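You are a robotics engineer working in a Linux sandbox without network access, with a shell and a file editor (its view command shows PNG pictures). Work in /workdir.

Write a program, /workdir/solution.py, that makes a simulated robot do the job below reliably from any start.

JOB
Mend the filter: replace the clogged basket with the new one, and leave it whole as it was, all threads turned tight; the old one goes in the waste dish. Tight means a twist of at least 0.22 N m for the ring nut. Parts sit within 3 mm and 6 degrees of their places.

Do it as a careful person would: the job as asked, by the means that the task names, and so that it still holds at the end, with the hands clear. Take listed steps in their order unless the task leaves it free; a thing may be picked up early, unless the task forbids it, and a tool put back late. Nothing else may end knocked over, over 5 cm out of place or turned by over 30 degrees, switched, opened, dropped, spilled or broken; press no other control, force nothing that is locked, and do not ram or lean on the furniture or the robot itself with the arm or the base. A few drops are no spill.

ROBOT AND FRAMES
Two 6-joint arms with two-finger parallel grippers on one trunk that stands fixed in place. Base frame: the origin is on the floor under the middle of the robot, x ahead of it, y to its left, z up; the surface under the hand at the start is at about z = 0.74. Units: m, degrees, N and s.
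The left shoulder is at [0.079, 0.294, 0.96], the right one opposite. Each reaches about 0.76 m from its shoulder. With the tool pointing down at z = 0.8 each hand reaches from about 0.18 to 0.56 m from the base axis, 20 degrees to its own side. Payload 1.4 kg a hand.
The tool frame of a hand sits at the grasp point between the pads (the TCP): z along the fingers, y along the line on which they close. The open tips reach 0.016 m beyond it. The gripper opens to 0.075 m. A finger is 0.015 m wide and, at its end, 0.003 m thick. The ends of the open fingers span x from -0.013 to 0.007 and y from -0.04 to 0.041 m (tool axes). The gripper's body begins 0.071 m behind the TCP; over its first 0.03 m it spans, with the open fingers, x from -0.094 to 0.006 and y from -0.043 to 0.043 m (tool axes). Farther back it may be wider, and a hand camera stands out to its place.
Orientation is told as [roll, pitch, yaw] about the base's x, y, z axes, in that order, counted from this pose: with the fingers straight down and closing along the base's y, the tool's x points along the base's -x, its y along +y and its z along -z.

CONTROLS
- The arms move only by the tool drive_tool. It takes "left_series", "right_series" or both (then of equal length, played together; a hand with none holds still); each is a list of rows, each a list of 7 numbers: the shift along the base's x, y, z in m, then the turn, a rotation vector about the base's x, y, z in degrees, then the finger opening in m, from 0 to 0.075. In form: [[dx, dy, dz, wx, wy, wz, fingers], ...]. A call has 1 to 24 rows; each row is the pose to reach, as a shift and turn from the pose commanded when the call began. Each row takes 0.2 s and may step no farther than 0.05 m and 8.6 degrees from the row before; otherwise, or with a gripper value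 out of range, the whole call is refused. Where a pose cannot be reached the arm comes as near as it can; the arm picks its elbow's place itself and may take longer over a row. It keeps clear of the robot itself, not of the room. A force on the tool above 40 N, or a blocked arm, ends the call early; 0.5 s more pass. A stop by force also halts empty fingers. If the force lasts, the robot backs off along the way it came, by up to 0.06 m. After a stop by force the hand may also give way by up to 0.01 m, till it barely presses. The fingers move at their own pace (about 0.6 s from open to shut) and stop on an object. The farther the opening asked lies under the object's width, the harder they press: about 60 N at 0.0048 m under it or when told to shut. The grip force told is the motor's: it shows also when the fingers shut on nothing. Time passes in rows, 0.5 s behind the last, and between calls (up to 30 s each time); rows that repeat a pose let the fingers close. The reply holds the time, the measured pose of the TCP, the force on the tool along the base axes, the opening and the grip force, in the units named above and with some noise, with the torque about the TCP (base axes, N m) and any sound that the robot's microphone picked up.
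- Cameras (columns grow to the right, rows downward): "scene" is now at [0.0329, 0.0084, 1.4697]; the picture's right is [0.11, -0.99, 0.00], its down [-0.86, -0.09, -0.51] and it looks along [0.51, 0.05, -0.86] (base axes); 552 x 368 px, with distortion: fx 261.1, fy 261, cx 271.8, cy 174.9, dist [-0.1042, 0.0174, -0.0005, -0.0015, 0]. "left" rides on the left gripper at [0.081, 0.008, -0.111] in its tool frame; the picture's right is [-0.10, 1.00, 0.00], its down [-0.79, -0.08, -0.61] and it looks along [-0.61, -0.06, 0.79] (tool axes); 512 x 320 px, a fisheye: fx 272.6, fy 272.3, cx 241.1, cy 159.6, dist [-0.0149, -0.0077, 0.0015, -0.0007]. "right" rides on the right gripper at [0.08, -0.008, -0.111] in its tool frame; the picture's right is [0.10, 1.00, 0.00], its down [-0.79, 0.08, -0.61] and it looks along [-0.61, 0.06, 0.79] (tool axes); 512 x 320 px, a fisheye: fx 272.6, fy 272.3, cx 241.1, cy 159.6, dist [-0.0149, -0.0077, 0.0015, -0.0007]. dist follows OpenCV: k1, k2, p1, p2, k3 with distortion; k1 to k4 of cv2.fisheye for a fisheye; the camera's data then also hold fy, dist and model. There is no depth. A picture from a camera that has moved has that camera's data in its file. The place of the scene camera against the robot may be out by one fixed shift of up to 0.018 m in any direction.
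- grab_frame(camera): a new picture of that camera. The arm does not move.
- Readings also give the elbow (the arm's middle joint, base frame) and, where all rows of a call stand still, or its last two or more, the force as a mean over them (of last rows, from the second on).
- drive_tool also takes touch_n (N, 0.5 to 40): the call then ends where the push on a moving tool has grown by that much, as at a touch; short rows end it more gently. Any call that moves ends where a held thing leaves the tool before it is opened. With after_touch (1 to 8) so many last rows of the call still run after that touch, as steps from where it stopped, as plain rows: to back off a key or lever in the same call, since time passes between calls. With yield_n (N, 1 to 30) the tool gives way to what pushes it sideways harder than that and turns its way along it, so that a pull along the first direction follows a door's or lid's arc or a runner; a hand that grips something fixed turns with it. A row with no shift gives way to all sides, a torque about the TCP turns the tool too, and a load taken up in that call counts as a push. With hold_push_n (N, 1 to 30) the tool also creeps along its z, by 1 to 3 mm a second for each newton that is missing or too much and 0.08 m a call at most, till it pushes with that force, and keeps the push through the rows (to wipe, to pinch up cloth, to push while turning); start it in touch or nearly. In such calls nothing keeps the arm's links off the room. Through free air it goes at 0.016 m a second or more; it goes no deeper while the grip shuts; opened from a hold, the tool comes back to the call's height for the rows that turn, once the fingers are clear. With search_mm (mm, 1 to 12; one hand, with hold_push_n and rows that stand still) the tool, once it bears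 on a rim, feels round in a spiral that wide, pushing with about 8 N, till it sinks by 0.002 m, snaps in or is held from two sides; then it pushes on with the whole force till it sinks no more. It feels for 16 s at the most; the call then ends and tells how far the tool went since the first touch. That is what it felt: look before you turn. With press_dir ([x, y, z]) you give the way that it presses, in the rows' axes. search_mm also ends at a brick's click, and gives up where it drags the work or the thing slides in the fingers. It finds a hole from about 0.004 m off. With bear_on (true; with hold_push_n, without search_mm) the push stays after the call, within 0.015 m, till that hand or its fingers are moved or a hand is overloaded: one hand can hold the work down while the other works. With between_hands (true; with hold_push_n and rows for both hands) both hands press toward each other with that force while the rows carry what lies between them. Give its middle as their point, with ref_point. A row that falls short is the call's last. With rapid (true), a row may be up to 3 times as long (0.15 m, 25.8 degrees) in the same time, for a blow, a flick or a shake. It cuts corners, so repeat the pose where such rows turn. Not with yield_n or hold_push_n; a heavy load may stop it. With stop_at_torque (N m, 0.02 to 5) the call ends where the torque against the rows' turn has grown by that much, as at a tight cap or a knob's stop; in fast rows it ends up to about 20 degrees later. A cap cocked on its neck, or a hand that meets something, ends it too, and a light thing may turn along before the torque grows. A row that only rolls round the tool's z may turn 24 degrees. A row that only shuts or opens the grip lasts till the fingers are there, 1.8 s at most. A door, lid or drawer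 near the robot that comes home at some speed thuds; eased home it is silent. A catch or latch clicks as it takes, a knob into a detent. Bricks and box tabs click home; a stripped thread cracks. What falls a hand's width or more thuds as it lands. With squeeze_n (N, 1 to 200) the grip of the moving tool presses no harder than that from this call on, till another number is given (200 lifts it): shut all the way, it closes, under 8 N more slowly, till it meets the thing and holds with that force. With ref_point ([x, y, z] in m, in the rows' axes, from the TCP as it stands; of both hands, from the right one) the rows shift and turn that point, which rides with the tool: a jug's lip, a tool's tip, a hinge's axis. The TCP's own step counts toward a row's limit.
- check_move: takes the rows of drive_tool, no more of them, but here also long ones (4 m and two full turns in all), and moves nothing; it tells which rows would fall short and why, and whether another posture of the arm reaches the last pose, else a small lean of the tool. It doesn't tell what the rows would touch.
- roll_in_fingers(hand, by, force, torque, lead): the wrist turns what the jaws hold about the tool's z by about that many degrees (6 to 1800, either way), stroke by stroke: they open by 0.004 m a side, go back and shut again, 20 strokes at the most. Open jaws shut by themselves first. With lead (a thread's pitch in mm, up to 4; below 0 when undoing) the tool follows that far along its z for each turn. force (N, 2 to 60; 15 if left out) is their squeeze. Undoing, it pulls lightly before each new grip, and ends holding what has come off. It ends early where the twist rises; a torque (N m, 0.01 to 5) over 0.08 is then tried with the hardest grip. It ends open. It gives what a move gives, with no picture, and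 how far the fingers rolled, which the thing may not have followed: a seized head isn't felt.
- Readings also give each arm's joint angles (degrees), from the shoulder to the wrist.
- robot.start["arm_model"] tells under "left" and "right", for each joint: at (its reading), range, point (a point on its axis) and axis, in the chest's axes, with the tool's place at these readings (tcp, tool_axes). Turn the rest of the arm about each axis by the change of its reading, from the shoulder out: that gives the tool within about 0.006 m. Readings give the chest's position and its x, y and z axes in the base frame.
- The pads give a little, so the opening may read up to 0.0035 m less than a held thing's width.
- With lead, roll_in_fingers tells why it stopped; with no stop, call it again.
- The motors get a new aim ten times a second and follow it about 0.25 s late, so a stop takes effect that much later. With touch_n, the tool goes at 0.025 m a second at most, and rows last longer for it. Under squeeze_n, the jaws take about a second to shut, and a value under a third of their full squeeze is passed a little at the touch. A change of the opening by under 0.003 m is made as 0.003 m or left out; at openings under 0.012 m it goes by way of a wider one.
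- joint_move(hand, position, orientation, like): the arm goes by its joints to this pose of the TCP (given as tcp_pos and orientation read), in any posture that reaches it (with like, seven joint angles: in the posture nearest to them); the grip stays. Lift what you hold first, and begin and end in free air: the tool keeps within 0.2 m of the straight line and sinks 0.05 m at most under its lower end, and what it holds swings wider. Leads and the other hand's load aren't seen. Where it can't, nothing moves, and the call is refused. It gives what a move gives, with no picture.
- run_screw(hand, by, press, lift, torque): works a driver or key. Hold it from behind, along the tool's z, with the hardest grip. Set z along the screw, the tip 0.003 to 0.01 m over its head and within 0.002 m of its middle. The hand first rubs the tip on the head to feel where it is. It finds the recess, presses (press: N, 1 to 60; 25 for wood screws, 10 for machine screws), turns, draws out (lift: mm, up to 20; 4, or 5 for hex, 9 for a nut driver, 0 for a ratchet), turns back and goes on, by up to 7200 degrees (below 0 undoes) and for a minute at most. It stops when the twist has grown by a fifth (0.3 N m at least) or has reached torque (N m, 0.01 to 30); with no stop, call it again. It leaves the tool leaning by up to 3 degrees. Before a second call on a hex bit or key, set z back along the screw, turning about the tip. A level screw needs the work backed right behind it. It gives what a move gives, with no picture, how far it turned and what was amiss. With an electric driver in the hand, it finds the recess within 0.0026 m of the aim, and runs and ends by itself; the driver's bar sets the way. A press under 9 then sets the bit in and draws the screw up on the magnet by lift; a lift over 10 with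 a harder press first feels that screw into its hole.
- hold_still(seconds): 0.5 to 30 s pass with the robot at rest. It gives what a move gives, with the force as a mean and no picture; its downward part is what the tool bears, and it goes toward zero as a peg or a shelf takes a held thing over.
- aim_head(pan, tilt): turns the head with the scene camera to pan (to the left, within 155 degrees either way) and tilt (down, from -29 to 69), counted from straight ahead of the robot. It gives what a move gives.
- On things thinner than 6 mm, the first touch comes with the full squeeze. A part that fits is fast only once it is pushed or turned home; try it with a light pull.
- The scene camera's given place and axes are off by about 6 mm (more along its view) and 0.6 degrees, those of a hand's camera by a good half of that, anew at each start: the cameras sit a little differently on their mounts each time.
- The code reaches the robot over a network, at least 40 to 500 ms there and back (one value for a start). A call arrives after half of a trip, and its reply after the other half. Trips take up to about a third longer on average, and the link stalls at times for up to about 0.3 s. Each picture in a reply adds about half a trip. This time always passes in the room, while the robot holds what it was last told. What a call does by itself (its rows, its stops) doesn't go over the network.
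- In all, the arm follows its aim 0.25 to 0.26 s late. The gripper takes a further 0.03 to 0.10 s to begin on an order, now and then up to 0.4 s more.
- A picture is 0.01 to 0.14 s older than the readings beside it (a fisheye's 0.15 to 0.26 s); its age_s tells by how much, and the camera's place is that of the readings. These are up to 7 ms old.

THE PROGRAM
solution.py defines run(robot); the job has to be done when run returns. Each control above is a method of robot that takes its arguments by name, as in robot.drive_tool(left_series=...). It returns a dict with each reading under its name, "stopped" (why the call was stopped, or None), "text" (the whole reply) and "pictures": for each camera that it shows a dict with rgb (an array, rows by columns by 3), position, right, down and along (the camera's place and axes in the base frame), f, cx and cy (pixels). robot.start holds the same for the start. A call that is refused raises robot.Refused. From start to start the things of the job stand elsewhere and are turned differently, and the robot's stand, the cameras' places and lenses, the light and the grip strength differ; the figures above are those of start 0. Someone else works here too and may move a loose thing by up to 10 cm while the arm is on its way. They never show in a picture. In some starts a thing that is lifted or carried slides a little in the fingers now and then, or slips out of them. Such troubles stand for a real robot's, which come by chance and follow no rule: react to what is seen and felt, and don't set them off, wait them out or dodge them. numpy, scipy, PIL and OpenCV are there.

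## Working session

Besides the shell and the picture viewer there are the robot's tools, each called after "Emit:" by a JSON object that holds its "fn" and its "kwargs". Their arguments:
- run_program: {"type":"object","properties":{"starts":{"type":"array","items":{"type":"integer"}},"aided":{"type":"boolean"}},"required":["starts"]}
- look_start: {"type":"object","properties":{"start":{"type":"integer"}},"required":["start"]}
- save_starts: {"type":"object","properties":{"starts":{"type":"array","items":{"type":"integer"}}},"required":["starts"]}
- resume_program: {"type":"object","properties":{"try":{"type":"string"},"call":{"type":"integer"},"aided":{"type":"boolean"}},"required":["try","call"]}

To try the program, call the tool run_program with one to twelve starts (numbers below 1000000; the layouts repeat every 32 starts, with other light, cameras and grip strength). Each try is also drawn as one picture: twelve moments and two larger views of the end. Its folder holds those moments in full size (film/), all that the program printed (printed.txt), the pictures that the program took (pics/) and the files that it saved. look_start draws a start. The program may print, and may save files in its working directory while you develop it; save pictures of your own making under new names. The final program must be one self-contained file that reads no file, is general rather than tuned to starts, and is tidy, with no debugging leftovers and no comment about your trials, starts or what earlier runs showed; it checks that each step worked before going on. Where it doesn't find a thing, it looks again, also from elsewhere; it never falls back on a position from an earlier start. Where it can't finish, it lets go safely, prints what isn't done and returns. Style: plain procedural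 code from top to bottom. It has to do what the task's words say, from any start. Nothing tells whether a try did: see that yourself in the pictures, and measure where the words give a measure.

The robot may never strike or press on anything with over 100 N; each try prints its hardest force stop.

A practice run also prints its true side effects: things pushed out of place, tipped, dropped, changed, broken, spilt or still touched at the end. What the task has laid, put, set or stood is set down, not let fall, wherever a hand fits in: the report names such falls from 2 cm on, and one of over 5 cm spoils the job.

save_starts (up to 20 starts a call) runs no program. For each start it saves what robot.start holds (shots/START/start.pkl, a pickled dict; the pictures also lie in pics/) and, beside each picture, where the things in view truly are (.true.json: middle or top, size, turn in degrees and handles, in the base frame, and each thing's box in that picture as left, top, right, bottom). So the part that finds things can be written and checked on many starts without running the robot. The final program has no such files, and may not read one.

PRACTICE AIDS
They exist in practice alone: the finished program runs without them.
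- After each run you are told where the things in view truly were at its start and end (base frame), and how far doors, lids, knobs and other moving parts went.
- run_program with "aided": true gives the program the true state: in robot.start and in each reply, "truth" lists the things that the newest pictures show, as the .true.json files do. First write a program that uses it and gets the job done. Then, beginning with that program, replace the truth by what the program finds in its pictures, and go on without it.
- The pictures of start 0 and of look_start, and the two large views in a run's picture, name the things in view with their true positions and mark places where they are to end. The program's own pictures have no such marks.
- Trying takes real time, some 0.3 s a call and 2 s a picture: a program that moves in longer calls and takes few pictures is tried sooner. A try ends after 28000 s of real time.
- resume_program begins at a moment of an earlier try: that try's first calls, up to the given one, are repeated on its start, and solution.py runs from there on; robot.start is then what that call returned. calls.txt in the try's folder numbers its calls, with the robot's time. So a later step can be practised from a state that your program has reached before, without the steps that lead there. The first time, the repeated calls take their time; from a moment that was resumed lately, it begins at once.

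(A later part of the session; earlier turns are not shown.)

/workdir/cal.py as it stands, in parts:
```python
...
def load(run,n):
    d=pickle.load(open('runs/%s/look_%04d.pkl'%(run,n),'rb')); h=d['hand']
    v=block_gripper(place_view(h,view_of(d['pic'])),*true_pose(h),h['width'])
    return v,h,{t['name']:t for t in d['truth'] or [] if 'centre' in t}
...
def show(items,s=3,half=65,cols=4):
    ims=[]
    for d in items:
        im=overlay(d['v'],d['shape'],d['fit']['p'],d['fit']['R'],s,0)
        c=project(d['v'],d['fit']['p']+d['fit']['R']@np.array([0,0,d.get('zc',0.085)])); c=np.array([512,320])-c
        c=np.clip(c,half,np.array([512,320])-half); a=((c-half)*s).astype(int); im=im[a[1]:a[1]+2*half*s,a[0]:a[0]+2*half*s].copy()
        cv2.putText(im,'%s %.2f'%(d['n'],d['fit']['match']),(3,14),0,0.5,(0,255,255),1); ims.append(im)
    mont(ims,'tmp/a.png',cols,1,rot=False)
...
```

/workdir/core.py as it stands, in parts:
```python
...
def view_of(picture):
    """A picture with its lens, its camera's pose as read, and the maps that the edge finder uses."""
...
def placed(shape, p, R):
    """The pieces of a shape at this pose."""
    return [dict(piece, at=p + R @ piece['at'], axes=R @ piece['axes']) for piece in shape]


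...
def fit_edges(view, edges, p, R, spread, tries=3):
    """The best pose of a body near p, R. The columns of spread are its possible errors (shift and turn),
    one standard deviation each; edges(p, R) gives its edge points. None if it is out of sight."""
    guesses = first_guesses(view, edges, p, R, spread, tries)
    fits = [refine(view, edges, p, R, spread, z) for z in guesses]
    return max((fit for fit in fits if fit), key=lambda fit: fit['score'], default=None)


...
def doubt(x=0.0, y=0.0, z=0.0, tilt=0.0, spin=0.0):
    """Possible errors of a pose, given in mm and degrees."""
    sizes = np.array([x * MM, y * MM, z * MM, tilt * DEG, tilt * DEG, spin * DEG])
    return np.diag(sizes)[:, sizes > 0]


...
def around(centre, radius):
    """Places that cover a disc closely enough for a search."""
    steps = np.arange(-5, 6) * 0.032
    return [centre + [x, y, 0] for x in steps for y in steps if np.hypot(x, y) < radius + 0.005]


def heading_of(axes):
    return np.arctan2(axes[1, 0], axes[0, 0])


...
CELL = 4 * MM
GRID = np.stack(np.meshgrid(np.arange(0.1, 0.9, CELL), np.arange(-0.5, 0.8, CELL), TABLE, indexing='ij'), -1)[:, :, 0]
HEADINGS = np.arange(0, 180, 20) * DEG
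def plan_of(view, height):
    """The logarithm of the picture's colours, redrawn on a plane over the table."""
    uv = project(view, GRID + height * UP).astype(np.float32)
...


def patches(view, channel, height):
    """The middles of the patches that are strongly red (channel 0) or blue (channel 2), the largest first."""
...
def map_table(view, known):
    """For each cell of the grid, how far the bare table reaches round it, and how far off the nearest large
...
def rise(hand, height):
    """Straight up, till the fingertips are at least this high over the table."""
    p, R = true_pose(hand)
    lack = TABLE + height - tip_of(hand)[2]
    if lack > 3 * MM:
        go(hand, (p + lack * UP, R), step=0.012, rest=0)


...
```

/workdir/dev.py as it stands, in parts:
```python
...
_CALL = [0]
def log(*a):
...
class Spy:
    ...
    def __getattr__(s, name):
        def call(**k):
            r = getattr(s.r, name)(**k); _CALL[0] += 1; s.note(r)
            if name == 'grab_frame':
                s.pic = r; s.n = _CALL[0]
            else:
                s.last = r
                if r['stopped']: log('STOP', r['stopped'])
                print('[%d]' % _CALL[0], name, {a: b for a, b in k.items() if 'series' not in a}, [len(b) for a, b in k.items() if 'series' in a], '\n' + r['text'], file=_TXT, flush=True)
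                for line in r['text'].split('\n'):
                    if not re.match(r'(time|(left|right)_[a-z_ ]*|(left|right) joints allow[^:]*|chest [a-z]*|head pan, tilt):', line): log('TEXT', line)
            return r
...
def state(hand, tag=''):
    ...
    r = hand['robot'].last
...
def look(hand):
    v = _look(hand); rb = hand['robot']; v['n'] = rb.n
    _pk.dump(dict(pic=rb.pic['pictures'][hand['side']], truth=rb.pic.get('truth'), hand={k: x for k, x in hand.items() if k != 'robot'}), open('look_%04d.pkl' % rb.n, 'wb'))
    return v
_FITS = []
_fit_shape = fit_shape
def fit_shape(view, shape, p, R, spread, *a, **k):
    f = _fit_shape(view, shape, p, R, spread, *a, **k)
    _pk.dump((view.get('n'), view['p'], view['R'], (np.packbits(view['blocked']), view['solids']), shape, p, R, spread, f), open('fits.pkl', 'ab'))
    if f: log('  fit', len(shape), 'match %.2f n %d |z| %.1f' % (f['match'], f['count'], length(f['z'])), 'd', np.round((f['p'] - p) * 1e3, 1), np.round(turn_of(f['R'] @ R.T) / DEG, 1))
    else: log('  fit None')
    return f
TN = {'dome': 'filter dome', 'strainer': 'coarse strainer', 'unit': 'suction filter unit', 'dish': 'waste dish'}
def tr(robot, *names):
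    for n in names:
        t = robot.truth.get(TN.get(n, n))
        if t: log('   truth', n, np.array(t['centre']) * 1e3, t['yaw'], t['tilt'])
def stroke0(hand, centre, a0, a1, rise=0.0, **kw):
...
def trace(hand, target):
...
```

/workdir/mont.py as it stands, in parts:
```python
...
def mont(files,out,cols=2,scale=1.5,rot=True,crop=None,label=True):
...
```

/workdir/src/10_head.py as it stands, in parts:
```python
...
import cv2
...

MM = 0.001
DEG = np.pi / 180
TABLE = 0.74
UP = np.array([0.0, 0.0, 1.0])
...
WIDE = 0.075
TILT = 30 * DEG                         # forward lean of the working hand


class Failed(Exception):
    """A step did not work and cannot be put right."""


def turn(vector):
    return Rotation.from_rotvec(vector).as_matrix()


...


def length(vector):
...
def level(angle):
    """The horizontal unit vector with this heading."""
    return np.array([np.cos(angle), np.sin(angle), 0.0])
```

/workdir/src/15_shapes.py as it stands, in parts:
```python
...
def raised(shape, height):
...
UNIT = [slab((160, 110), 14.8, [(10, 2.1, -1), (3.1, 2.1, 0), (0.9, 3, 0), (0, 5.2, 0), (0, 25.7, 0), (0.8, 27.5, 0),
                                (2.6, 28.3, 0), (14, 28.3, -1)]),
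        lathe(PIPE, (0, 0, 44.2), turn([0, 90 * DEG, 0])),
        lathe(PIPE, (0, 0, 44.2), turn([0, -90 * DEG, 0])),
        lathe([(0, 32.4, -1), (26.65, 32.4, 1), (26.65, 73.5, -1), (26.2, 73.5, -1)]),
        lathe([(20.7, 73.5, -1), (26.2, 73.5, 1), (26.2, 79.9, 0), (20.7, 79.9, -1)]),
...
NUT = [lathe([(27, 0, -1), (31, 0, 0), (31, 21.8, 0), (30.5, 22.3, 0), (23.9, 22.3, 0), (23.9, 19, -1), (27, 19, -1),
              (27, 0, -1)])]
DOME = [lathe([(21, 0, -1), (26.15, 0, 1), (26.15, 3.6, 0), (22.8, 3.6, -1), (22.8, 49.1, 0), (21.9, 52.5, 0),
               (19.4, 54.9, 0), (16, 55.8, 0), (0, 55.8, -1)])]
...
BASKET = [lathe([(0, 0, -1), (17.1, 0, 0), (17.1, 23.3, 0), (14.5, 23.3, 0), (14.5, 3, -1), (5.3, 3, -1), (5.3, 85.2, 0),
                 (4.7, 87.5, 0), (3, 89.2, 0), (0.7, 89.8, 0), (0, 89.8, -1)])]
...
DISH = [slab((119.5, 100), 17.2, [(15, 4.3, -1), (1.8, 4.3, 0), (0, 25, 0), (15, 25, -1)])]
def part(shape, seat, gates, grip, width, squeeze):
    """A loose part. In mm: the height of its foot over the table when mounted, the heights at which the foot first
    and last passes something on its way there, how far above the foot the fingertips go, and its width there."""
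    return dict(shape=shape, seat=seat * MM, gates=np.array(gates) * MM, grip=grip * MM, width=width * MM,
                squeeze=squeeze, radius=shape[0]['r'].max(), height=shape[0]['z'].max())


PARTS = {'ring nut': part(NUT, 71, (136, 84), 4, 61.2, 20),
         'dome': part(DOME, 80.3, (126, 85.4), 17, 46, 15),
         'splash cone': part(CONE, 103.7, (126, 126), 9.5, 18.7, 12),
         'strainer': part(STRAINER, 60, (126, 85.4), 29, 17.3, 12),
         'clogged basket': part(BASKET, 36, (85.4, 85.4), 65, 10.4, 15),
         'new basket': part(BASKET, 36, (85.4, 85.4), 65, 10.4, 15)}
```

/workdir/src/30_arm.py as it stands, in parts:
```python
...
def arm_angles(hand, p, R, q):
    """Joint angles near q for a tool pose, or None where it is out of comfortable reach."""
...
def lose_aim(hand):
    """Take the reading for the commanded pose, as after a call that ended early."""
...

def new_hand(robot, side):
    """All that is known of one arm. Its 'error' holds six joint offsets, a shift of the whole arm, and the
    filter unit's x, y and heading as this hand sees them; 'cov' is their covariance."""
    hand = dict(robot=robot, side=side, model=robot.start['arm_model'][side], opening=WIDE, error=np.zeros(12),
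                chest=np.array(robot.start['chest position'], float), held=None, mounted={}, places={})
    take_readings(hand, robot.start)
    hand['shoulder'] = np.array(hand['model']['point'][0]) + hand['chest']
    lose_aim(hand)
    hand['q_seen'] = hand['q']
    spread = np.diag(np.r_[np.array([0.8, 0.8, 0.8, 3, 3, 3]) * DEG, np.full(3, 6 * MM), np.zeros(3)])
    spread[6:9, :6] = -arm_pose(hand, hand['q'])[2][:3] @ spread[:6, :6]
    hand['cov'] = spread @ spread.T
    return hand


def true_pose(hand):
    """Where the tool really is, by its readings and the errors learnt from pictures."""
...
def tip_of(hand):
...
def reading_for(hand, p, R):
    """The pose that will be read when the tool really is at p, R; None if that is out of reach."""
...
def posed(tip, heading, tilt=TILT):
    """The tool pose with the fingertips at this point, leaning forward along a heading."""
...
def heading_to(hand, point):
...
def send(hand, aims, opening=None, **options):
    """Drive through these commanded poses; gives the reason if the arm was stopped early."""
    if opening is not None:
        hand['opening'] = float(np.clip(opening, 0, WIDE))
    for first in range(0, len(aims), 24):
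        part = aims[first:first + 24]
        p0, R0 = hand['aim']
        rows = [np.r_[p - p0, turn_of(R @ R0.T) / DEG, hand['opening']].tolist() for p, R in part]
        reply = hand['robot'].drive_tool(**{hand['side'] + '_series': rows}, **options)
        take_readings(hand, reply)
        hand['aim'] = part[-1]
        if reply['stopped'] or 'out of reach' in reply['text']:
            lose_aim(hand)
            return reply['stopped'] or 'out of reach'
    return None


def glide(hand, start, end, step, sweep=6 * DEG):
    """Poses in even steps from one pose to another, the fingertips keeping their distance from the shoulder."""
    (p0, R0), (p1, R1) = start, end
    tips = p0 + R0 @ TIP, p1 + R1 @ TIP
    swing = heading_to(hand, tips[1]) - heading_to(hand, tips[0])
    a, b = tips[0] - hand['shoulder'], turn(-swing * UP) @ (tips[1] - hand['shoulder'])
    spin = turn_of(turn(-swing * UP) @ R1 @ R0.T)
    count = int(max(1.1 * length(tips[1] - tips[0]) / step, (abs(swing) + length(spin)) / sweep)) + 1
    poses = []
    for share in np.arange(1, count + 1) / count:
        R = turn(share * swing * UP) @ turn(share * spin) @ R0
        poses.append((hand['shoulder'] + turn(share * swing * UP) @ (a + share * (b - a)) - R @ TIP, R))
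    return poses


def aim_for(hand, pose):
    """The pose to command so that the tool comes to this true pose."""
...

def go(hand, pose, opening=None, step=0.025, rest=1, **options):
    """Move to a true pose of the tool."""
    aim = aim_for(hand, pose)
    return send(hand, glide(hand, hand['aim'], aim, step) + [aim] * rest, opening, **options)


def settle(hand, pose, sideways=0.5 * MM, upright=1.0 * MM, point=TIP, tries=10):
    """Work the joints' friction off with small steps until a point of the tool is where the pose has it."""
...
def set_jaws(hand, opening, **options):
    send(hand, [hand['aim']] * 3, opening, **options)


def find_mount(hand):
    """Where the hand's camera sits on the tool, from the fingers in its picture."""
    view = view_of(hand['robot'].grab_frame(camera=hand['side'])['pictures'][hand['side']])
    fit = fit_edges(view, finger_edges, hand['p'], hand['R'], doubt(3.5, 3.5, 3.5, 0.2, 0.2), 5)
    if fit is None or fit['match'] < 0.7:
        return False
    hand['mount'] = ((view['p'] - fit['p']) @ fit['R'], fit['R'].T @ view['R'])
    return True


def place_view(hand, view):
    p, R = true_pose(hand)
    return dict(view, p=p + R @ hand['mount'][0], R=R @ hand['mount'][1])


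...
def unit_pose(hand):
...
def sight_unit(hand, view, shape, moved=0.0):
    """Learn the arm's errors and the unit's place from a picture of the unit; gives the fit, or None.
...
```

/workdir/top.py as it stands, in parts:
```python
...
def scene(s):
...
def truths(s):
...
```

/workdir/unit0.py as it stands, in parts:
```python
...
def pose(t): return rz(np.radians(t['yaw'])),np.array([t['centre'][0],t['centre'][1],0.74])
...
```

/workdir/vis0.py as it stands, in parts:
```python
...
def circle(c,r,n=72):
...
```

View /workdir/tmp/a.png

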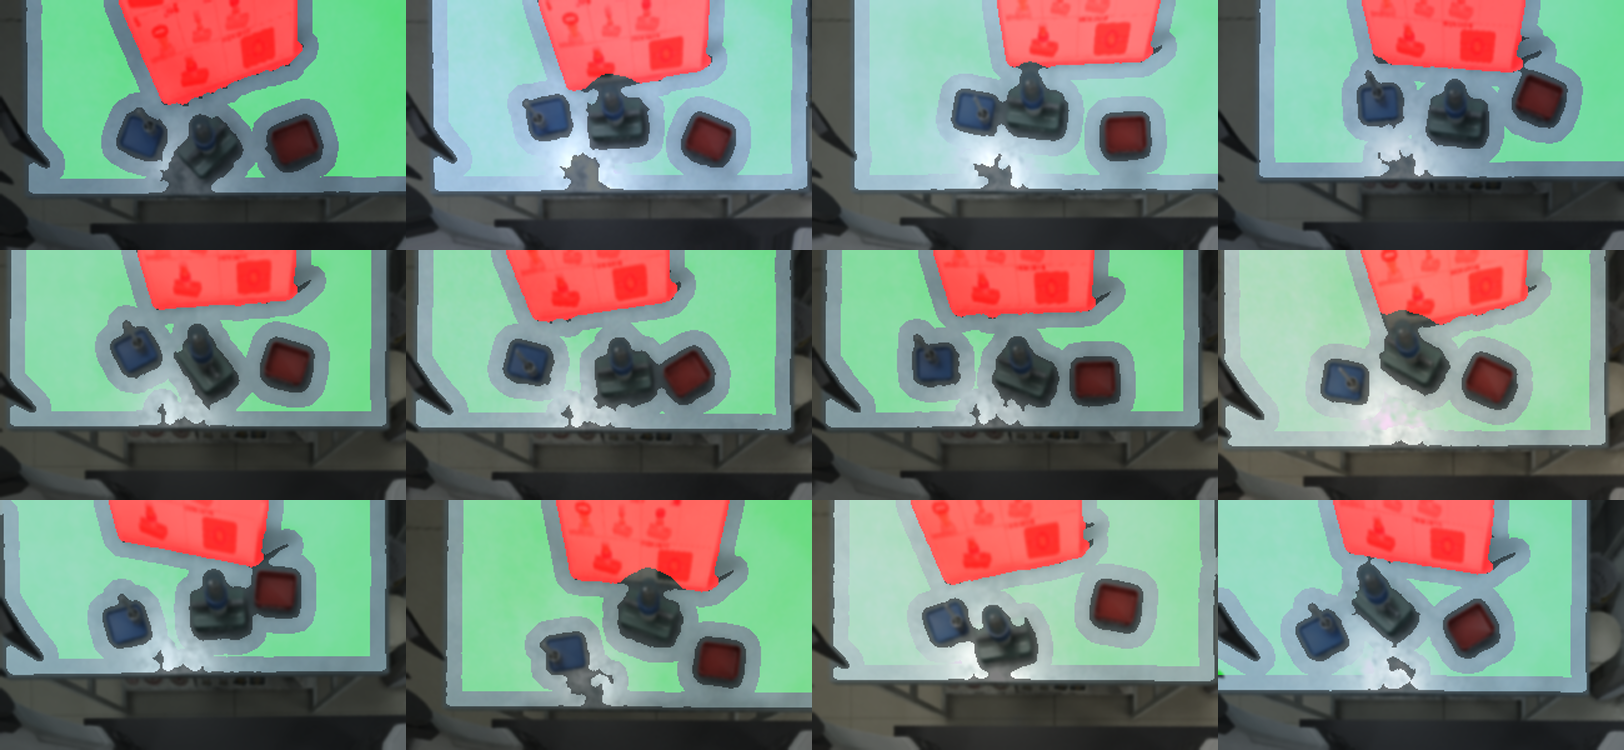

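```bash
cd /workdir && python3 - <<'E'
import re
s=open('src/10_head.py').read()
s=s.replace('''class Failed(Exception):
    """A step did not work and cannot be put right."""
''','''class Failed(Exception):
    """A step did not work and cannot be put right."""


class Again(Exception):
    """A step did not work, but may at another try."""
''')
s=s.replace('''    return np.array([np.cos(angle), np.sin(angle), 0.0])
''','''    return np.array([np.cos(angle), np.sin(angle), 0.0])


def over(point, height):
    """The point at this height over the table."""
    return np.array([point[0], point[1], TABLE + height])
''')
open('src/10_head.py','w').write(s)

s=open('src/15_shapes.py').read()
s=re.sub(r"TRAY = .*\n","",s)
s=s.replace('''                squeeze=squeeze, radius=shape[0]['r'].max(), height=shape[0]['z'].max())''','''                squeeze=squeeze, radius=shape[0]['r'].max(), height=shape[0]['z'].max(),
                carry=(max(gates[0], 100) + 20) * MM)''')
s=s.replace('''         'new basket': part(BASKET, 36, (85.4, 85.4), 65, 10.4, 15)}
''','''         'new basket': part(BASKET, 36, (85.4, 85.4), 65, 10.4, 15)}
COVERS = ['ring nut', 'dome', 'splash cone', 'strainer']    # what has to come off, in that order
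NUT_DOWN = 65 * MM                                          # height of the nut's foot when it is screwed home
FLOOR = 6 * MM                                              # height of the floors of tray and dish
WHOLE = UNIT + raised(NUT, NUT_DOWN) + raised(DOME, PARTS['dome']['seat'])
''')
open('src/15_shapes.py','w').write(s)

s=open('src/30_arm.py').read()
s=s.replace('''def new_hand(robot, side):''','''def new_hand(robot, side, bench):''')
s=s.replace("held=None, mounted={}, places={})","held=None, bench=bench, mount=None)")
s=s.replace('''        hand['aim'] = part[-1]
        if reply['stopped'] or 'out of reach' in reply['text']:
            lose_aim(hand)
            return reply['stopped'] or 'out of reach'
    return None
''','''        hand['aim'] = part[-1]
        short = reply['stopped'] or 'out of reach' in reply['text']
        if short:
            lose_aim(hand)
        held = hand['held']
        if held and hand['width'] < PARTS[held['name']]['width'] - 4 * MM:
            raise Again('the %s slipped out of the fingers' % held['name'])
        if short:
            return False
    return True
''').replace("gives the reason if the arm was stopped early","gives False if the arm stopped short")
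s=s.replace('''    aim = aim_for(hand, pose)
    return send(hand, glide(hand, hand['aim'], aim, step) + [aim] * rest, opening, **options)
''','''    for _ in range(2):
        aim = aim_for(hand, pose)
        if send(hand, glide(hand, hand['aim'], aim, step) + [aim] * rest, opening):
            return
        if length(true_pose(hand)[0] - pose[0]) < 0.015:
            return
        if length(hand['force']) > 25:
            break
    raise Again('the %s hand did not get to %s' % (hand['side'], np.round(pose[0], 3)))
''').replace("def go(hand, pose, opening=None, step=0.025, rest=1, **options):","def go(hand, pose, opening=None, step=0.035, rest=1):")
s=s.replace("def glide(hand, start, end, step, sweep=6 * DEG):","def glide(hand, start, end, step, sweep=7.5 * DEG):")
s=s.replace("send(hand, [hand['aim']] * 3, opening, **options)","send(hand, [hand['aim']] * 2, opening, **options)")
open('src/30_arm.py','w').write(s)
E
cat > src/35_plan.py <<'E'
# ---------------------------------------------------------------- finding things

def park(hand):
    """Out of the way of the head's camera and of the other arm."""
    side = np.sign(hand['shoulder'][1])
    rise(hand, 0.2)
    go(hand, posed(over(hand['shoulder'] + 0.24 * level(side * 38 * DEG), 0.26), side * 30 * DEG, 0), rest=0)


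def rise(hand, height):
    """Straight up, till the fingertips are at least this high over the table."""
    p, R = true_pose(hand)
    lack = TABLE + height - tip_of(hand)[2]
    if lack > 3 * MM:
        back = next((back for back in np.arange(0, 0.1, 0.02) * -1
                     if reading_for(hand, p + lack * UP + back * level(heading_to(hand, p)), R)), 0)
        go(hand, (p + lack * UP + back * level(heading_to(hand, p)), R), step=0.015, rest=0)


def unit_shape(bench):
    """The unit with those parts on it that show."""
    mounted = bench['mounted']
    shown = [name for name in mounted if name in ('ring nut', 'dome') or 'dome' not in mounted]
    return UNIT + [piece for name in shown for piece in raised(PARTS[name]['shape'], mounted[name])]


def survey(hand):
    """Find the unit, the dish, the tray and the bare table with the head's camera."""
    robot, bench = hand['robot'], hand['bench']
    park(hand)
    for pan, tilt in ((10, 55), (0, 48), (20, 62)):
        robot.aim_head(pan=pan, tilt=tilt)
        view = view_of(robot.grab_frame(camera='scene')['pictures']['scene'])
        unit = search(view, WHOLE, patches(view, 2, 0.08), HEADINGS, 10)
        dish = search(view, DISH, patches(view, 0, 0.015)[:2], HEADINGS, 5)
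        trays = [middle for middle in patches(view, 2, FLOOR) if unit and length((middle - unit['p'])[:2]) > 0.1]
        if unit and dish and trays:
            break
    else:
        raise Failed('the filter, the dish and the tray are not all to be seen')
    hand['error'][9:] = unit['p'][0], unit['p'][1], heading_of(unit['R'])
    bench.update(dish=over(dish['p'], 0), tray=over(trays[0], 0), shift=np.zeros(3))
    bench['room'], bench['apart'] = map_table(view, [(unit['p'], 0.097, 0.05), (unit['p'], 0.03, 0.136),
                                                     (dish['p'], 0.07, 0.027), (trays[0], 0.065, 0.096)])


def view_from(hand, point, swing=0.0, back=0.12, height=0.2, tilt=10 * DEG):
    """Take the hand to where its camera has a point of the table in view, and look."""
    heading = heading_to(hand, point) + swing
    tip = over(point - back * level(heading), height + (PARTS[hand['held']['name']]['grip'] if hand['held'] else 0))
    radius = length((tip - hand['shoulder'])[:2])
    tip += (np.clip(radius, 0.22, 0.43 + 0.17 * tilt) - radius) * level(heading_to(hand, tip))
    rise(hand, tip[2] - TABLE - 0.03)
    go(hand, posed(tip, heading, tilt), step=0.04)
    return look(hand)


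def find_mount(hand):
    """Where the hand's camera sits on the tool, from the open fingers in its picture."""
    for tilt in (0, 15 * DEG, 30 * DEG):
        if tilt:
            go(hand, posed(tip_of(hand), heading_to(hand, tip_of(hand)), tilt))
        view = view_of(hand['robot'].grab_frame(camera=hand['side'])['pictures'][hand['side']])
        fit = fit_edges(view, finger_edges, hand['p'], hand['R'], doubt(3.5, 3.5, 3.5, 0.2, 0.2), 5)
        if fit and fit['match'] > 0.7:
            hand['mount'] = ((view['p'] - fit['p']) @ fit['R'], fit['R'].T @ view['R'])
            return
    raise Failed('the %s camera does not show its fingers' % hand['side'])


def find_unit(hand, moved):
    """Learn the unit's place and the arm's errors by looking at it from three sides."""
    shape = unit_shape(hand['bench'])
    sightings = 0
    for swing, back, height, tilt in [(0, 0.12, 0.2, 10), (30, 0.08, 0.16, 30), (-30, 0.08, 0.16, 30)] * 2:
        if not sightings:
            back, height, tilt = 0.12, 0.2, 10
        view = view_from(hand, unit_pose(hand)[0], swing * DEG, back, height, tilt * DEG)
        fit = sight_unit(hand, view, shape, 1.0 if sightings else moved)
        if not fit:
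            sightings = 0
            fit = search(view, shape, around(unit_pose(hand)[0], 0.12), HEADINGS)
            if fit:
                hand['error'][9:] = fit['p'][0], fit['p'][1], heading_of(fit['R'])
                fit = sight_unit(hand, view, shape, 6)
        sightings += fit is not None
        if sightings == 3:
            return
    raise Failed('the filter unit is not to be found')


def find_part(hand, name, near):
    """Find a part that stands on the table or the tray."""
    bench = hand['bench']
    bench['places'].pop(name, None)
    for swing, back in ((0, 0.14), (35 * DEG, 0.1), (-35 * DEG, 0.1), (0, 0.22)):
        view = view_from(hand, near, swing, back)
        view = dict(view, solids=solids_of(hand))
        for radius in (0.06, 0.16):
            places = [place for place in around(over(near, FLOOR / 2), radius)
                      if all(length((place - foot)[:2]) > 0.035 for foot in bench['places'].values())]
            fit = search(view, PARTS[name]['shape'], places)
            if fit and fit['match'] > 0.7:
                bench['places'][name] = fit['p']
                return
    raise Failed('the %s is not to be found' % name)


def find_dish(hand):
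    bench = hand['bench']
    for swing, back in ((0, 0.14), (30 * DEG, 0.14), (-30 * DEG, 0.14)):
        view = view_from(hand, bench['dish'], swing, back, 0.13, 20 * DEG)
        view = dict(view, solids=solids_of(hand))
        for radius in (0, 0.13):
            fit = search(view, DISH, around(bench['dish'], radius), HEADINGS)
            if fit and fit['match'] > 0.65:
                bench['dish'] = over(fit['p'], 0)
                return fit
    raise Failed('the waste dish is not to be found')


# ---------------------------------------------------------------- room to work

HAND = np.array([(x, side * y, z) for side in (-1, 1) for x, y, z in (
    (7.5, 40, 16), (-5.5, 40, 16), (7.5, 45, -15), (-27, 45, -15), (7.5, 60, -50), (-51, 60, -50), (7.5, 64, -63),
    (7.5, 15, -71), (-94, 43, -71), (-94, 15, -71), (55, 15, -90), (106, 15, -86), (106, 36, -86))]) * MM


def obstacles(hand, without=None):
    """Upright cylinders round the known things, as rows of x, y, radius and top."""
    bench = hand['bench']
    p, R = unit_pose(hand)
    things = [(p + 0.04 * R[:, 0], 0.068, 0.054), (p - 0.04 * R[:, 0], 0.068, 0.054),
              (p, 0.032, 0.136 if bench['mounted'] else 0.086), (bench['dish'], 0.07, 0.027), (bench['tray'], 0.065, 0.011)]
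    things += [(foot, PARTS[name]['radius'], PARTS[name]['height']) for name, foot in bench['places'].items()
               if name != without]
    return np.array([(foot[0], foot[1], radius, foot[2] + height) for foot, radius, height in things])


def map_value(bench, key, points):
    """The least that one of the table's maps holds at these points."""
    cells = np.round((np.reshape(points, (-1, 3)) - bench['shift'] - GRID[0, 0])[:, :2] / CELL).astype(int)
    return bench[key][tuple(np.clip(cells, 0, np.array(GRID.shape[:2]) - 1).T)].min()


def gap(things, points):
    """How far these points stay from the things."""
    points = np.reshape(points, (-1, 1, 3))
    aside = np.linalg.norm(points[..., :2] - things[:, :2], axis=2) - things[:, 2]
    return np.maximum(aside, points[..., 2] - things[:, 3]).min()


def hand_gap(hand, things, name, foot, heading, tilt=TILT):
    """How far the open hand stays from other things while it grips a part that stands here."""
    p, R = posed(foot + PARTS[name]['grip'] * UP, heading, tilt)
    points = p + HAND @ R.T
    return min(gap(things, np.vstack([points, points - 0.025 * level(heading) + 0.015 * UP])),
               map_value(hand['bench'], 'apart', points))


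def reaches(hand, name, foot, heading, tilt=TILT):
    """Whether the hand can grip a part that stands here and lift it."""
    part = PARTS[name]
    return all(reading_for(hand, *posed(over(foot, height + part['grip']), heading, tilt))
               for height in (0, part['carry'] + 0.005))


def way_to_grip(hand, name):
    """The heading and tilt at which the hand has room to grip a standing part."""
    foot, things = hand['bench']['places'][name], obstacles(hand, name)
    ways = [(heading_to(hand, foot) + swing * DEG, tilt * DEG) for tilt in (30, 40, 20, 46)
            for swing in (0, 20, -20, 40, -40, 60, -60)]
    ways.sort(key=lambda way: -min(hand_gap(hand, things, name, foot, *way), 0.012))
    for way in ways:
        if hand_gap(hand, things, name, foot, *way) > 0 and reaches(hand, name, foot, *way):
            return way
    raise Failed('the %s hand cannot get at the %s' % (hand['side'], name))


def free_spot(hand, name, other=None):
    """A place on the table for a part, where the other hand, if one is given, can take it too."""
    bench, things, start = hand['bench'], obstacles(hand, name), tip_of(hand)
    radius = PARTS[name]['radius']
    spots = []
    for reach in np.arange(0.28, 0.57, 0.02):
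        for heading in np.arange(-70, 60, 2.5) * DEG:
            spot = over(hand['shoulder'] + reach * level(heading), 0)
            room = min(map_value(bench, 'room', spot) - 0.01, gap(things, spot)) - radius
            if room < 0.005 or other and length((spot - other['shoulder'])[:2]) > 0.57:
                continue
            way = glide(hand, posed(start, heading), posed(spot, heading), 0.03)[2:] + [posed(spot, heading)]
            gaps = [hand_gap(one, things, name, spot, heading_to(one, spot)) for one in (hand, other) if one]
            room = min(room, *gaps, map_value(bench, 'apart', [p for p, _ in way]) - 0.05, 0.04)
            spots.append((room - 0.06 * abs(reach - 0.47) - 0.015 * length(spot - start), spot))
    for _, spot in sorted(spots, key=lambda entry: -entry[0]):
        if all(reaches(one, name, spot, heading_to(one, spot)) for one in (hand, other) if one):
            return spot
    raise Failed('there is no room for the ' + name)


E
cat > src/40_handling.py <<'E'
# ---------------------------------------------------------------- handling parts

def held_pose(hand):
    """Where the foot of the held part is, and the part's axes."""
    p, R = true_pose(hand)
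    return p + R @ hand['held']['p'], R @ hand['held']['R']


def solids_of(hand, unit=True, without=None):
    """The unit and the parts, as things that hide others."""
    p, R = unit_pose(hand)
    feet = dict(hand['bench']['places'], **{name: p + height * UP for name, height in hand['bench']['mounted'].items()})
    solids = placed(UNIT, p, R) if unit else []
    for name, foot in feet.items():
        if name != without:
            solids += placed(PARTS[name]['shape'], foot, R)
    if hand['held'] and hand['held']['name'] != without:
        solids += placed(PARTS[hand['held']['name']]['shape'], *held_pose(hand))
    return solids


def sight_part(hand, view, name, p, R, spread):
    """The pose of a part near where it is expected, or None if the picture doesn't show it there."""
    view = dict(place_view(hand, view), solids=solids_of(hand, without=name))
    fit = fit_shape(view, PARTS[name]['shape'], p, R, spread, 4)
    return fit if fit and fit['match'] > 0.55 and fit['count'] >= 20 else None


def sight_held(hand, view):
    """Learn how the part sits in the fingers now. It can slide, and swing about the line on which they close."""
    held = hand['held']
    foot, axes = held_pose(hand)
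    tool = true_pose(hand)[1]
    across, ahead = tool[:, 1], np.cross(tool[:, 1], UP)
    lever = foot - tip_of(hand)
    fits = []
    for slide, swing in ((1.0, 0.7), (5.0, 5.0)):
        shifts = [np.r_[way * size * MM, 0, 0, 0] for way, size in ((UP, slide), (ahead, 0.5 + slide / 4), (across, 0.6))]
        turns = [np.r_[np.cross(way, lever), way] * size * DEG for way, size in ((across, swing), (ahead, 0.7))]
        fits.append(sight_part(hand, view, held['name'], foot, axes, np.array(shifts + turns).T))
    tight, loose = fits
    fit = tight if tight and (not loose or loose['score'] < tight['score'] + 5) else loose
    if fit:
        held.update(p=(fit['p'] - true_pose(hand)[0]) @ tool, R=tool.T @ fit['R'])
    return fit


def sight_all(hand, moved=0.3):
    """One picture for the held part and the unit."""
    for doubted in (moved, 4):
        view = look(hand)
        if hand['held']:
            sight_held(hand, view)
        if sight_unit(hand, dict(view, solids=solids_of(hand, unit=False)), UNIT, doubted):
            return view
    hand['bench']['astray'] = True
    raise Again('the filter unit is not where it was')


def mounted_height(hand, view, name, error):
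    """How high the foot of a part on the unit is, or None if it isn't seen there."""
    foot = over(unit_pose(hand)[0], hand['bench']['mounted'][name])
    fit = sight_part(hand, view, name, foot, np.eye(3), doubt(0.5, 0.5, error, 0.8))
    return fit and fit['p'][2] - TABLE


def carrying(hand, foot):
    """The tool pose that holds the part upright with its foot at this point."""
    held = hand['held']
    R = posed(foot, heading_to(hand, foot), held['tilt'])[1]
    lean = np.cross(R @ held['R'][:, 2], UP)
    R = turn(lean * np.clip(length(lean) / DEG - 1, 0, 1)) @ R
    return foot - R @ held['p'], R


def nudge(hand, shift):
    p, R = hand['aim']
    return send(hand, [(p + shift, R)])


def sag(hand):
    """How far the command lies below the tool."""
    return hand['p'][2] - hand['aim'][0][2]


def lower(hand, target, step, steer):
    """Lower the held part's foot in steps to the height of the target; gives False if something bears it earlier.
    The tool has to be on its way down already."""
    free = sag(hand)
    while held_pose(hand)[0][2] > target[2]:
        foot = held_pose(hand)[0]
        if not nudge(hand, steer * (target - foot) * [1, 1, 0] - step * UP):
            return False
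        trace(hand, target)
        if foot[2] - held_pose(hand)[0][2] > 0.7 * step:
            free = sag(hand)
        elif sag(hand) > free + 4 * MM:
            return False
    return True


def lift(hand, height, step):
    """Straight up with the held part, till its foot is this high."""
    p, R = true_pose(hand)
    lack = TABLE + height - held_pose(hand)[0][2]
    if lack > 3 * MM:
        go(hand, (p + lack * UP, R), step=step, rest=0)


def grip(hand, name, foot, tilt):
    """Close the fingers, which stand round the part, and note how it sits in them."""
    part = PARTS[name]
    p, R = true_pose(hand)
    set_jaws(hand, 0, squeeze_n=part['squeeze'])
    if abs(hand['width'] - part['width']) > 3 * MM:
        set_jaws(hand, WIDE)
        raise Again('the fingers did not get hold of the ' + name)
    hand['held'] = dict(name=name, tilt=tilt, p=(foot - p) @ R, R=R.T)
    hand['held']['p'][1] = 0
    hand['bench']['mounted'].pop(name, None)
    hand['bench']['places'].pop(name, None)


def release(hand):
    hand['held'] = None
    set_jaws(hand, WIDE)


def reach_round(hand, height, heading):
    """Bring the open fingers down on both sides of the parts on the unit."""
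    if length((tip_of(hand) - unit_pose(hand)[0])[:2]) > 0.012:
        rise(hand, 0.155)
        go(hand, posed(over(unit_pose(hand)[0] - 0.02 * level(heading), 0.155), heading), WIDE)
        sight_all(hand, 1.0)
    go(hand, posed(over(unit_pose(hand)[0], height), heading), WIDE, step=0.015)
    return sight_all(hand, 1.0)


def take_off(hand, name):
    """Grip the top part on the unit and draw it straight out."""
    part, height = PARTS[name], hand['bench']['mounted'][name]
    heading = heading_to(hand, unit_pose(hand)[0])
    reach_round(hand, height + part['grip'] + 0.004, heading)
    foot = over(unit_pose(hand)[0], height)
    settle(hand, posed(foot + part['grip'] * UP, heading), 0.8 * MM, 1.5 * MM)
    grip(hand, name, foot, TILT)
    draw_out(hand)


def draw_out(hand):
    lift(hand, PARTS[hand['held']['name']]['carry'], 0.005)
    sight_all(hand)


def fetch(hand, name):
    """Grip and lift a part that stands on the table or the tray."""
    part, places = PARTS[name], hand['bench']['places']
    heading, tilt = way_to_grip(hand, name)
    rise(hand, 0.155)
    go(hand, posed(over(places[name] - 0.025 * level(heading), 0.155), heading, tilt), WIDE, rest=0)
    for back, height, error in ((0.025, part['height'] + 0.014, 8), (0, part['grip'] + 0.004, 2)):
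        go(hand, posed(places[name] - back * level(heading) + height * UP, heading, tilt), step=0.015)
        fit = sight_part(hand, look(hand), name, places[name], np.eye(3), doubt(error, error, 1 + error / 4, 0.4))
        if not fit:
            hand['bench']['missing'][name] = places.pop(name)
            raise Again('the %s is not where it was' % name)
        places[name] = fit['p']
    settle(hand, posed(fit['p'] + part['grip'] * UP, heading, tilt), 0.8 * MM, 1.5 * MM)
    grip(hand, name, fit['p'], tilt)
    lift(hand, part['carry'], 0.012)


def set_down(hand, spot):
    """Stand the held part on a spot and let go."""
    name = hand['held']['name']
    lift(hand, PARTS[name]['carry'] - 0.01, 0.012)
    go(hand, carrying(hand, over(spot, PARTS[name]['carry'])), rest=0)
    go(hand, carrying(hand, spot + 0.035 * UP), step=0.02)
    sight_held(hand, look(hand))
    go(hand, carrying(hand, spot + 0.004 * UP), step=0.005)
    if lower(hand, spot - 0.015 * UP, 2.5 * MM, 0):
        raise Again('nothing bears the ' + name)
    hand['bench']['places'][name] = held_pose(hand)[0]
    release(hand)


def pass_gate(hand, gate):
    """Steer the held part's foot past the place at this height where it could catch."""
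    for attempt in range(7):
        aside = min(attempt // 2, 1) * 0.8 * MM * level(attempt * 144 * DEG)
        if attempt:
            go(hand, carrying(hand, held_pose(hand)[0] + 0.016 * UP), step=0.004, rest=0)
        go(hand, carrying(hand, over(unit_pose(hand)[0] + aside, gate + 0.009)), step=0.005)
        sight_all(hand)
        tr(hand['robot'], hand['held']['name'], 'unit')
        if lower(hand, over(unit_pose(hand)[0] + aside, gate - 0.003), 1.5 * MM, 0.8):
            return
        log('CAUGHT')
        sight_all(hand)
        trace(hand, unit_pose(hand)[0])
    raise Failed('the %s does not go in' % hand['held']['name'])


def put_on(hand):
    """Lower the held part into its place on the unit, let go, and see that it sits there."""
    name, mounted = hand['held']['name'], hand['bench']['mounted']
    part = PARTS[name]
    lift(hand, part['carry'] - 0.01, 0.012)
    go(hand, carrying(hand, over(unit_pose(hand)[0], part['carry'])))
    sight_all(hand, 1.0)
    for gate in sorted(set(part['gates']), reverse=True):
        pass_gate(hand, gate)
    lower(hand, over(unit_pose(hand)[0], part['seat'] + 0.006), 6 * MM, 0)
    lower(hand, over(unit_pose(hand)[0], part['seat'] - 0.008), 2.5 * MM, 0)
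    mounted[name] = max(held_pose(hand)[0][2] - TABLE, part['seat'])
    release(hand)
    height = mounted_height(hand, sight_all(hand), name, 2)
    log('SEATED', name, mounted[name] * 1e3, height and height * 1e3, part['seat'] * 1e3); tr(hand['robot'], name, 'unit')
    if (height or mounted[name]) > part['seat'] + 2.5 * MM:
        mounted[name] = height or mounted[name]
        raise Again('the %s does not sit right' % name)
    mounted[name] = part['seat']


E
cat > src/50_job.py <<'E'
# ---------------------------------------------------------------- the ring nut

SWEEP = 40 * DEG    # a stroke runs from this far on one side of the arm's own direction to as far on the other


def swing(hand, height, start, end, step, opening, **options):
    """Set the fingers, then turn the hand about the unit's axis."""
    middle = over(unit_pose(hand)[0], height)
    angles = heading_to(hand, middle) + np.linspace(start, end, int(np.ceil(abs(end - start) / step - 1e-6)) + 1)[1:]
    aims = [aim_for(hand, posed(middle, angle)) for angle in angles]
    send(hand, [hand['aim']] * int(opening != hand['opening']) + aims, opening, **options)


def stand_at_nut(hand, side):
    """Stand the open fingers round the nut for a stroke from this side, and note how high the nut is."""
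    mounted, grip_height = hand['bench']['mounted'], PARTS['ring nut']['grip']
    heading = heading_to(hand, unit_pose(hand)[0]) + side
    if length(tip_of(hand) - over(unit_pose(hand)[0], mounted['ring nut'] + grip_height)) > 0.012:
        reach_round(hand, 0.105, heading)
        view = reach_round(hand, mounted['ring nut'] + grip_height + 0.002, heading)
    else:
        view = sight_all(hand, 1.0)
    mounted['ring nut'] = mounted_height(hand, view, 'ring nut', 1.5) or mounted['ring nut']
    log('NUT', mounted['ring nut'] * 1e3, 'unit', hand['error'][9:11] * 1e3, hand['error'][11] / DEG); tr(hand['robot'], 'ring nut', 'unit')
    settle(hand, posed(over(unit_pose(hand)[0], mounted['ring nut'] + grip_height), heading), 1 * MM, 2 * MM)
    return tip_of(hand)[2] - TABLE


def nut_comes_off(hand):
    """Try the gripped nut with a light pull; if it comes, the hand holds it from then on."""
    mounted = hand['bench']['mounted']
    before = mounted['ring nut']
    nudge(hand, 0.006 * UP + sag(hand) * UP)
    nudge(hand, 0.006 * UP)
    mounted['ring nut'] = tip_of(hand)[2] - TABLE - PARTS['ring nut']['grip']
    height = mounted_height(hand, sight_all(hand), 'ring nut', 3)
    log('PULL', before * 1e3, mounted['ring nut'] * 1e3, height and height * 1e3); tr(hand['robot'], 'ring nut', 'unit')
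    mounted['ring nut'] = before
    if height and height > PARTS['ring nut']['seat'] + 2.5 * MM:
        grip(hand, 'ring nut', over(unit_pose(hand)[0], height), TILT)
        return True
    nudge(hand, -0.009 * UP)
    return False


def unscrew(hand):
    """Undo the nut stroke by stroke and lift it off."""
    nut = PARTS['ring nut']
    for stroke in range(24):
        height = stand_at_nut(hand, -SWEEP)
        swing(hand, height + 0.5 * MM, -SWEEP, SWEEP, 5 * DEG, 0, squeeze_n=nut['squeeze'])
        state(hand, 'turn')
        if (hand['bench']['mounted']['ring nut'] > nut['seat'] - 0.7 * MM or stroke > 13) and nut_comes_off(hand):
            draw_out(hand)
            return
        swing(hand, height, SWEEP, -SWEEP, 8 * DEG, WIDE)
    raise Failed('the ring nut does not come off')


def tighten(hand):
    """Screw the nut down, the last part in short steps till it resists with about twice the twist asked for."""
    mounted, squeeze = hand['bench']['mounted'], PARTS['ring nut']['squeeze']
    twists = []
    height = tip_of(hand)[2] - TABLE
    swing(hand, height, 0, SWEEP, 8 * DEG, WIDE)
    for _ in range(26):
        height = stand_at_nut(hand, SWEEP)
        steps = 8 if mounted['ring nut'] < NUT_DOWN + 0.9 * MM else 1
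        angles = np.linspace(SWEEP, -SWEEP, steps + 1)
        for start, end in zip(angles, angles[1:]):
            swing(hand, height - 4 * MM, start, end, 5 * DEG, 0, squeeze_n=squeeze)
            state(hand, 'turn')
            twists.append(hand['torque'][2])
            if steps > 1 and twists[-1] > np.median(twists) + 0.38:
                set_jaws(hand, WIDE)
                return
        swing(hand, height, -SWEEP, SWEEP, 8 * DEG, WIDE)
    raise Failed('the ring nut does not get tight')


# ---------------------------------------------------------------- the job

def recover(hand):
    """After a step went wrong, find out where things are now."""
    bench, held = hand['bench'], hand['held']
    if held and hand['width'] < PARTS[held['name']]['width'] - 4 * MM:
        bench['missing'][held['name']] = held_pose(hand)[0]
        look(hand); tr(hand['robot'], held['name'])
        release(hand)
    if bench['astray']:
        find_unit(hand, 4)
        bench['astray'] = False
    for name, near in list(bench['missing'].items()):
        foot = over(unit_pose(hand)[0], PARTS[name]['seat'])
        if length((near - foot)[:2]) < 0.03:
            view = view_from(hand, foot, 0, 0.04, 0.155, TILT)
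            fit = sight_part(hand, view, name, foot, np.eye(3), doubt(1.5, 1.5, 4, 2))
            if fit and fit['match'] > 0.65:
                bench['mounted'][name] = fit['p'][2] - TABLE
        if name not in bench['mounted']:
            find_part(hand, name, near)
        del bench['missing'][name]


def persist(hand, step, *arguments):
    """Do a step, with further tries where it goes wrong."""
    for attempt in range(5):
        try:
            if attempt:
                recover(hand)
            log('==', step.__name__, [a for a in arguments if isinstance(a, str)])
            return step(hand, *arguments)
        except Again as trouble:
            reason = str(trouble)
            log('AGAIN', reason)
            print('Trying again: %s.' % reason)
    raise Failed(reason)


def pick(hand, name):
    """Get a part into the hand, wherever it is."""
    if hand['held']:
        return
    if name not in hand['bench']['mounted']:
        fetch(hand, name)
    elif name == 'ring nut':
        unscrew(hand)
    else:
        take_off(hand, name)


def put_aside(hand, name):
    if name not in hand['bench']['places']:
        pick(hand, name)
        set_down(hand, free_spot(hand, name))


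def put_back(hand, name):
    if abs(hand['bench']['mounted'].get(name, 0) - PARTS[name]['seat']) > 2.5 * MM:
        pick(hand, name)
        put_on(hand)


def dish_spot(hand):
    """Where in the dish this hand can stand the old basket, or None if it is too far."""
    dish = hand['bench']['dish']
    heading = heading_to(hand, dish)
    spots = [over(dish - back * level(heading), FLOOR) for back in (0, 0.01, 0.018)]
    tilt = hand['held']['tilt'] if hand['held'] else TILT
    return next((spot for spot in spots if reaches(hand, 'clogged basket', spot, heading, tilt)), None)


def throw_away(hand, other):
    """Stand the old basket in the dish, or where the other hand can take it there; gives whether it is in the dish."""
    pick(hand, 'clogged basket')
    if dish_spot(hand) is not None or not other:
        find_dish(hand)
    spot = dish_spot(hand)
    if spot is None and not other:
        raise Failed('the waste dish is out of reach')
    set_down(hand, free_spot(hand, 'clogged basket', other) if spot is None else spot)
    return spot is not None


def get_ready(hand):
    """Learn the hand's errors, and where the filter and the new basket are."""
    bench = hand['bench']
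    survey(hand)
    expected = unit_pose(hand)[0]
    find_unit(hand, 12)
    shift = unit_pose(hand)[0] - expected
    if length(shift) < 0.04:
        bench.update(shift=shift, dish=bench['dish'] + shift, tray=bench['tray'] + shift)
    find_part(hand, 'new basket', bench['tray'])


def change_baskets(left, right):
    if not persist(left, throw_away, right):
        park(left)
        right['error'][9:] = left['error'][9:]
        persist(right, find_unit, 2)
        persist(right, throw_away, None)
        park(right)
    persist(left, put_back, 'new basket')


def let_go(hand):
    """Stand whatever the hand holds on the table and take the hand away."""
    try:
        if hand['held']:
            lift(hand, PARTS[hand['held']['name']]['carry'], 0.005)
            set_down(hand, free_spot(hand, hand['held']['name']))
    except (Failed, Again, hand['robot'].Refused):
        pass
    try:
        release(hand)
        park(hand)
    except (Failed, Again, hand['robot'].Refused):
        print('The %s hand could not be taken away.' % hand['side'])


def run(robot):
    robot = Spy(robot)
    mounted = {name: PARTS[name]['seat'] for name in COVERS + ['clogged basket']}
    bench = dict(mounted=dict(mounted, **{'ring nut': NUT_DOWN}), places={}, missing={}, astray=False)
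    left, right = new_hand(robot, 'left', bench), new_hand(robot, 'right', bench)
    to_do = ['open the filter', 'change the baskets', 'put the filter together', 'tighten the ring nut']
    try:
        find_mount(left)
        find_mount(right)
        park(right)
        persist(left, get_ready)
        for name in COVERS:
            persist(left, put_aside, name)
        to_do.pop(0)
        change_baskets(left, right)
        to_do.pop(0)
        for name in reversed(COVERS):
            persist(left, put_back, name)
        to_do.pop(0)
        persist(left, tighten)
        look(left); tr(robot, 'ring nut', 'unit')
        print('The filter is mended.')
    except (Failed, Again, robot.Refused) as trouble:
        log('FAILED', trouble)
        print('Stopped: %s. Still to do: %s.' % (trouble, ', '.join(to_do)))
    let_go(left)
    let_go(right)
E
python3 - <<'E'
s=open('/workdir/src/30_arm.py').read()
a=s.index("def find_mount(hand):"); b=s.index("def place_view")
s=s[:a]+s[b:]
open('/workdir/src/30_arm.py','w').write(s)
s=open('/workdir/dev.py').read()
s=s.replace("            if name == 'grab_frame':\n                s.pic = r; s.n = _CALL[0]","            if name == 'grab_frame':\n                s.pic = r; s.n = _CALL[0]\n                if k['camera'] == 'scene': _pk.dump(dict(pic=r['pictures']['scene'], truth=r.get('truth')), open('scene.pkl', 'wb'))")
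s=s.replace("""    _pk.dump((view.get('n')""","""    if _QUIET[0]: return f
    _pk.dump((view.get('n')""")
s=s.replace("_FITS = []","_QUIET = [0]")
s+='''_search = search
def search(view, shape, places, *a):
    _QUIET[0] = 1; t0 = _tm.process_time(); f = _search(view, shape, places, *a); _QUIET[0] = 0
    _pk.dump((view.get('n'), view['p'], view['R'], (np.packbits(view['blocked']), view['solids']), shape, places[0] if places else None, np.eye(3), None, f), open('fits.pkl', 'ab'))
    log('  search', len(shape), len(places), '%.1fs' % (_tm.process_time() - t0), *(('match %.2f n %d' % (f['match'], f['count']), f['p'] * 1e3, heading_of(f['R']) / DEG) if f else ('None',)))
    return f
'''
s=s.replace("""        if t: log('   truth', n, np.array(t['centre']) * 1e3, t['yaw'], t['tilt'])""","""        if t: log('   truth', n, np.array(t['centre']) * 1e3, t['yaw'], t['tilt'])""")
open('/workdir/dev.py','w').write(s)
E
./mk && cat > t12.py <<'E'
from top import *
import time
class Rb: pass
ims=[]
for s in range(12):
    v,d=scene(s); T=truths(s); rb=Rb(); rb.start=pickle.load(open('shots/%d/start.pkl'%s,'rb'))
    mounted = {name: PARTS[name]['seat'] for name in COVERS + ['clogged basket']}
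    bench=dict(mounted=mounted,places={},missing={})
    L,R=new_hand(rb,'left',bench),new_hand(rb,'right',bench)
    u=search(v,WHOLE,patches(v,2,0.08),HEADINGS,10); di=search(v,DISH,patches(v,0,0.015)[:2],HEADINGS,5); tray=patches(v,2,0.008)[0]
    for h in (L,R): h['error'][9:]=u['p'][0],u['p'][1],heading_of(u['R'])
    bench.update(dish=over(di['p'],0),tray=over(tray,0),shift=np.zeros(3))
    bench['room'],bench['apart']=map_table(v,[(u['p'],0.097,0.05),(u['p'],0.03,0.136),(di['p'],0.07,0.027),(tray,0.065,0.096)])
    bench['places']['new basket']=over(np.array(T['new basket']['centre'])+u['p']-T['suction filter unit']['centre'],FLOOR)
    L['p'],L['R']=posed(over(u['p'],0.16),heading_to(L,u['p'])); L['q']=arm_angles(L,L['p'],L['R'],L['q'])
    im=cv2.resize(np.exp(plan_of(v,0))[...,::-1].clip(0,255).astype(np.uint8),None,fx=1.5,fy=1.5)
    t0=time.time(); out=[]
    for n in COVERS+['clogged basket']:
        o=None
        if n=='clogged basket':
            bench['mounted']={}; o=R; out.append('direct' if dish_spot(L) is not None else 'relay')
        sp=free_spot(L,n,o); bench['places'][n]=sp
        out.append(round(1e3*hand_gap(L,obstacles(L,n),n,sp,heading_to(L,sp))))
        c=((sp-GRID[0,0])[:2]/CELL*1.5)[::-1].astype(int); cv2.circle(im,tuple(map(int,c)),int(PARTS[n]['radius']/CELL*1.5),(0,255,255) if o is None else (0,0,255),2)
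    out.append(np.round((way_to_grip(R,'clogged basket')[0]-heading_to(R,sp))/DEG)); out.append(dish_spot(R) is not None)
    out.append(np.round(np.array(way_to_grip(L,'new basket'))/DEG-[heading_to(L,bench['places']['new basket'])/DEG,0]))
    print(s,out,round(time.time()-t0,1))
    ims.append(im[::-1,::-1][60:].copy())
mont(ims,'tmp/a.png',3,1,rot=False)
E
python3 t12.py
```

```text
0 [41, 42, 33, 35, 'direct', 15, np.float64(0.0), True, array([ 0., 30.])] 0.6
1 [47, 46, 57, 45, 'relay', 21, np.float64(0.0), True, array([ 0., 30.])] 0.7
2 [46, 40, 43, 51, 'relay', 43, np.float64(0.0), True, array([ 0., 30.])] 0.8
3 [53, 43, 42, 38, 'relay', 34, np.float64(0.0), True, array([ 0., 30.])] 0.7
4 [48, 43, 41, 42, 'relay', 35, np.float64(0.0), True, array([ 0., 30.])] 0.6
5 [48, 44, 32, 42, 'direct', 28, np.float64(0.0), True, array([ 0., 30.])] 0.5
6 [47, 38, 37, 25, 'direct', 32, np.float64(0.0), True, array([ 0., 30.])] 0.4
7 [47, 73, 67, 43, 'direct', 43, np.float64(0.0), True, array([ 0., 30.])] 0.8
8 [42, 38, 28, 40, 'relay', 42, np.float64(0.0), True, array([ 0., 30.])] 0.6
9 [40, 42, 47, 43, 'direct', 43, np.float64(0.0), True, array([ 0., 30.])] 1.1
10 [40, 44, 42, 39, 'relay', 40, np.float64(0.0), True, array([ 0., 30.])] 0.7
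11 [39, 42, 52, 43, 'direct', 37, np.float64(0.0), True, array([ 0., 30.])] 0.8
```

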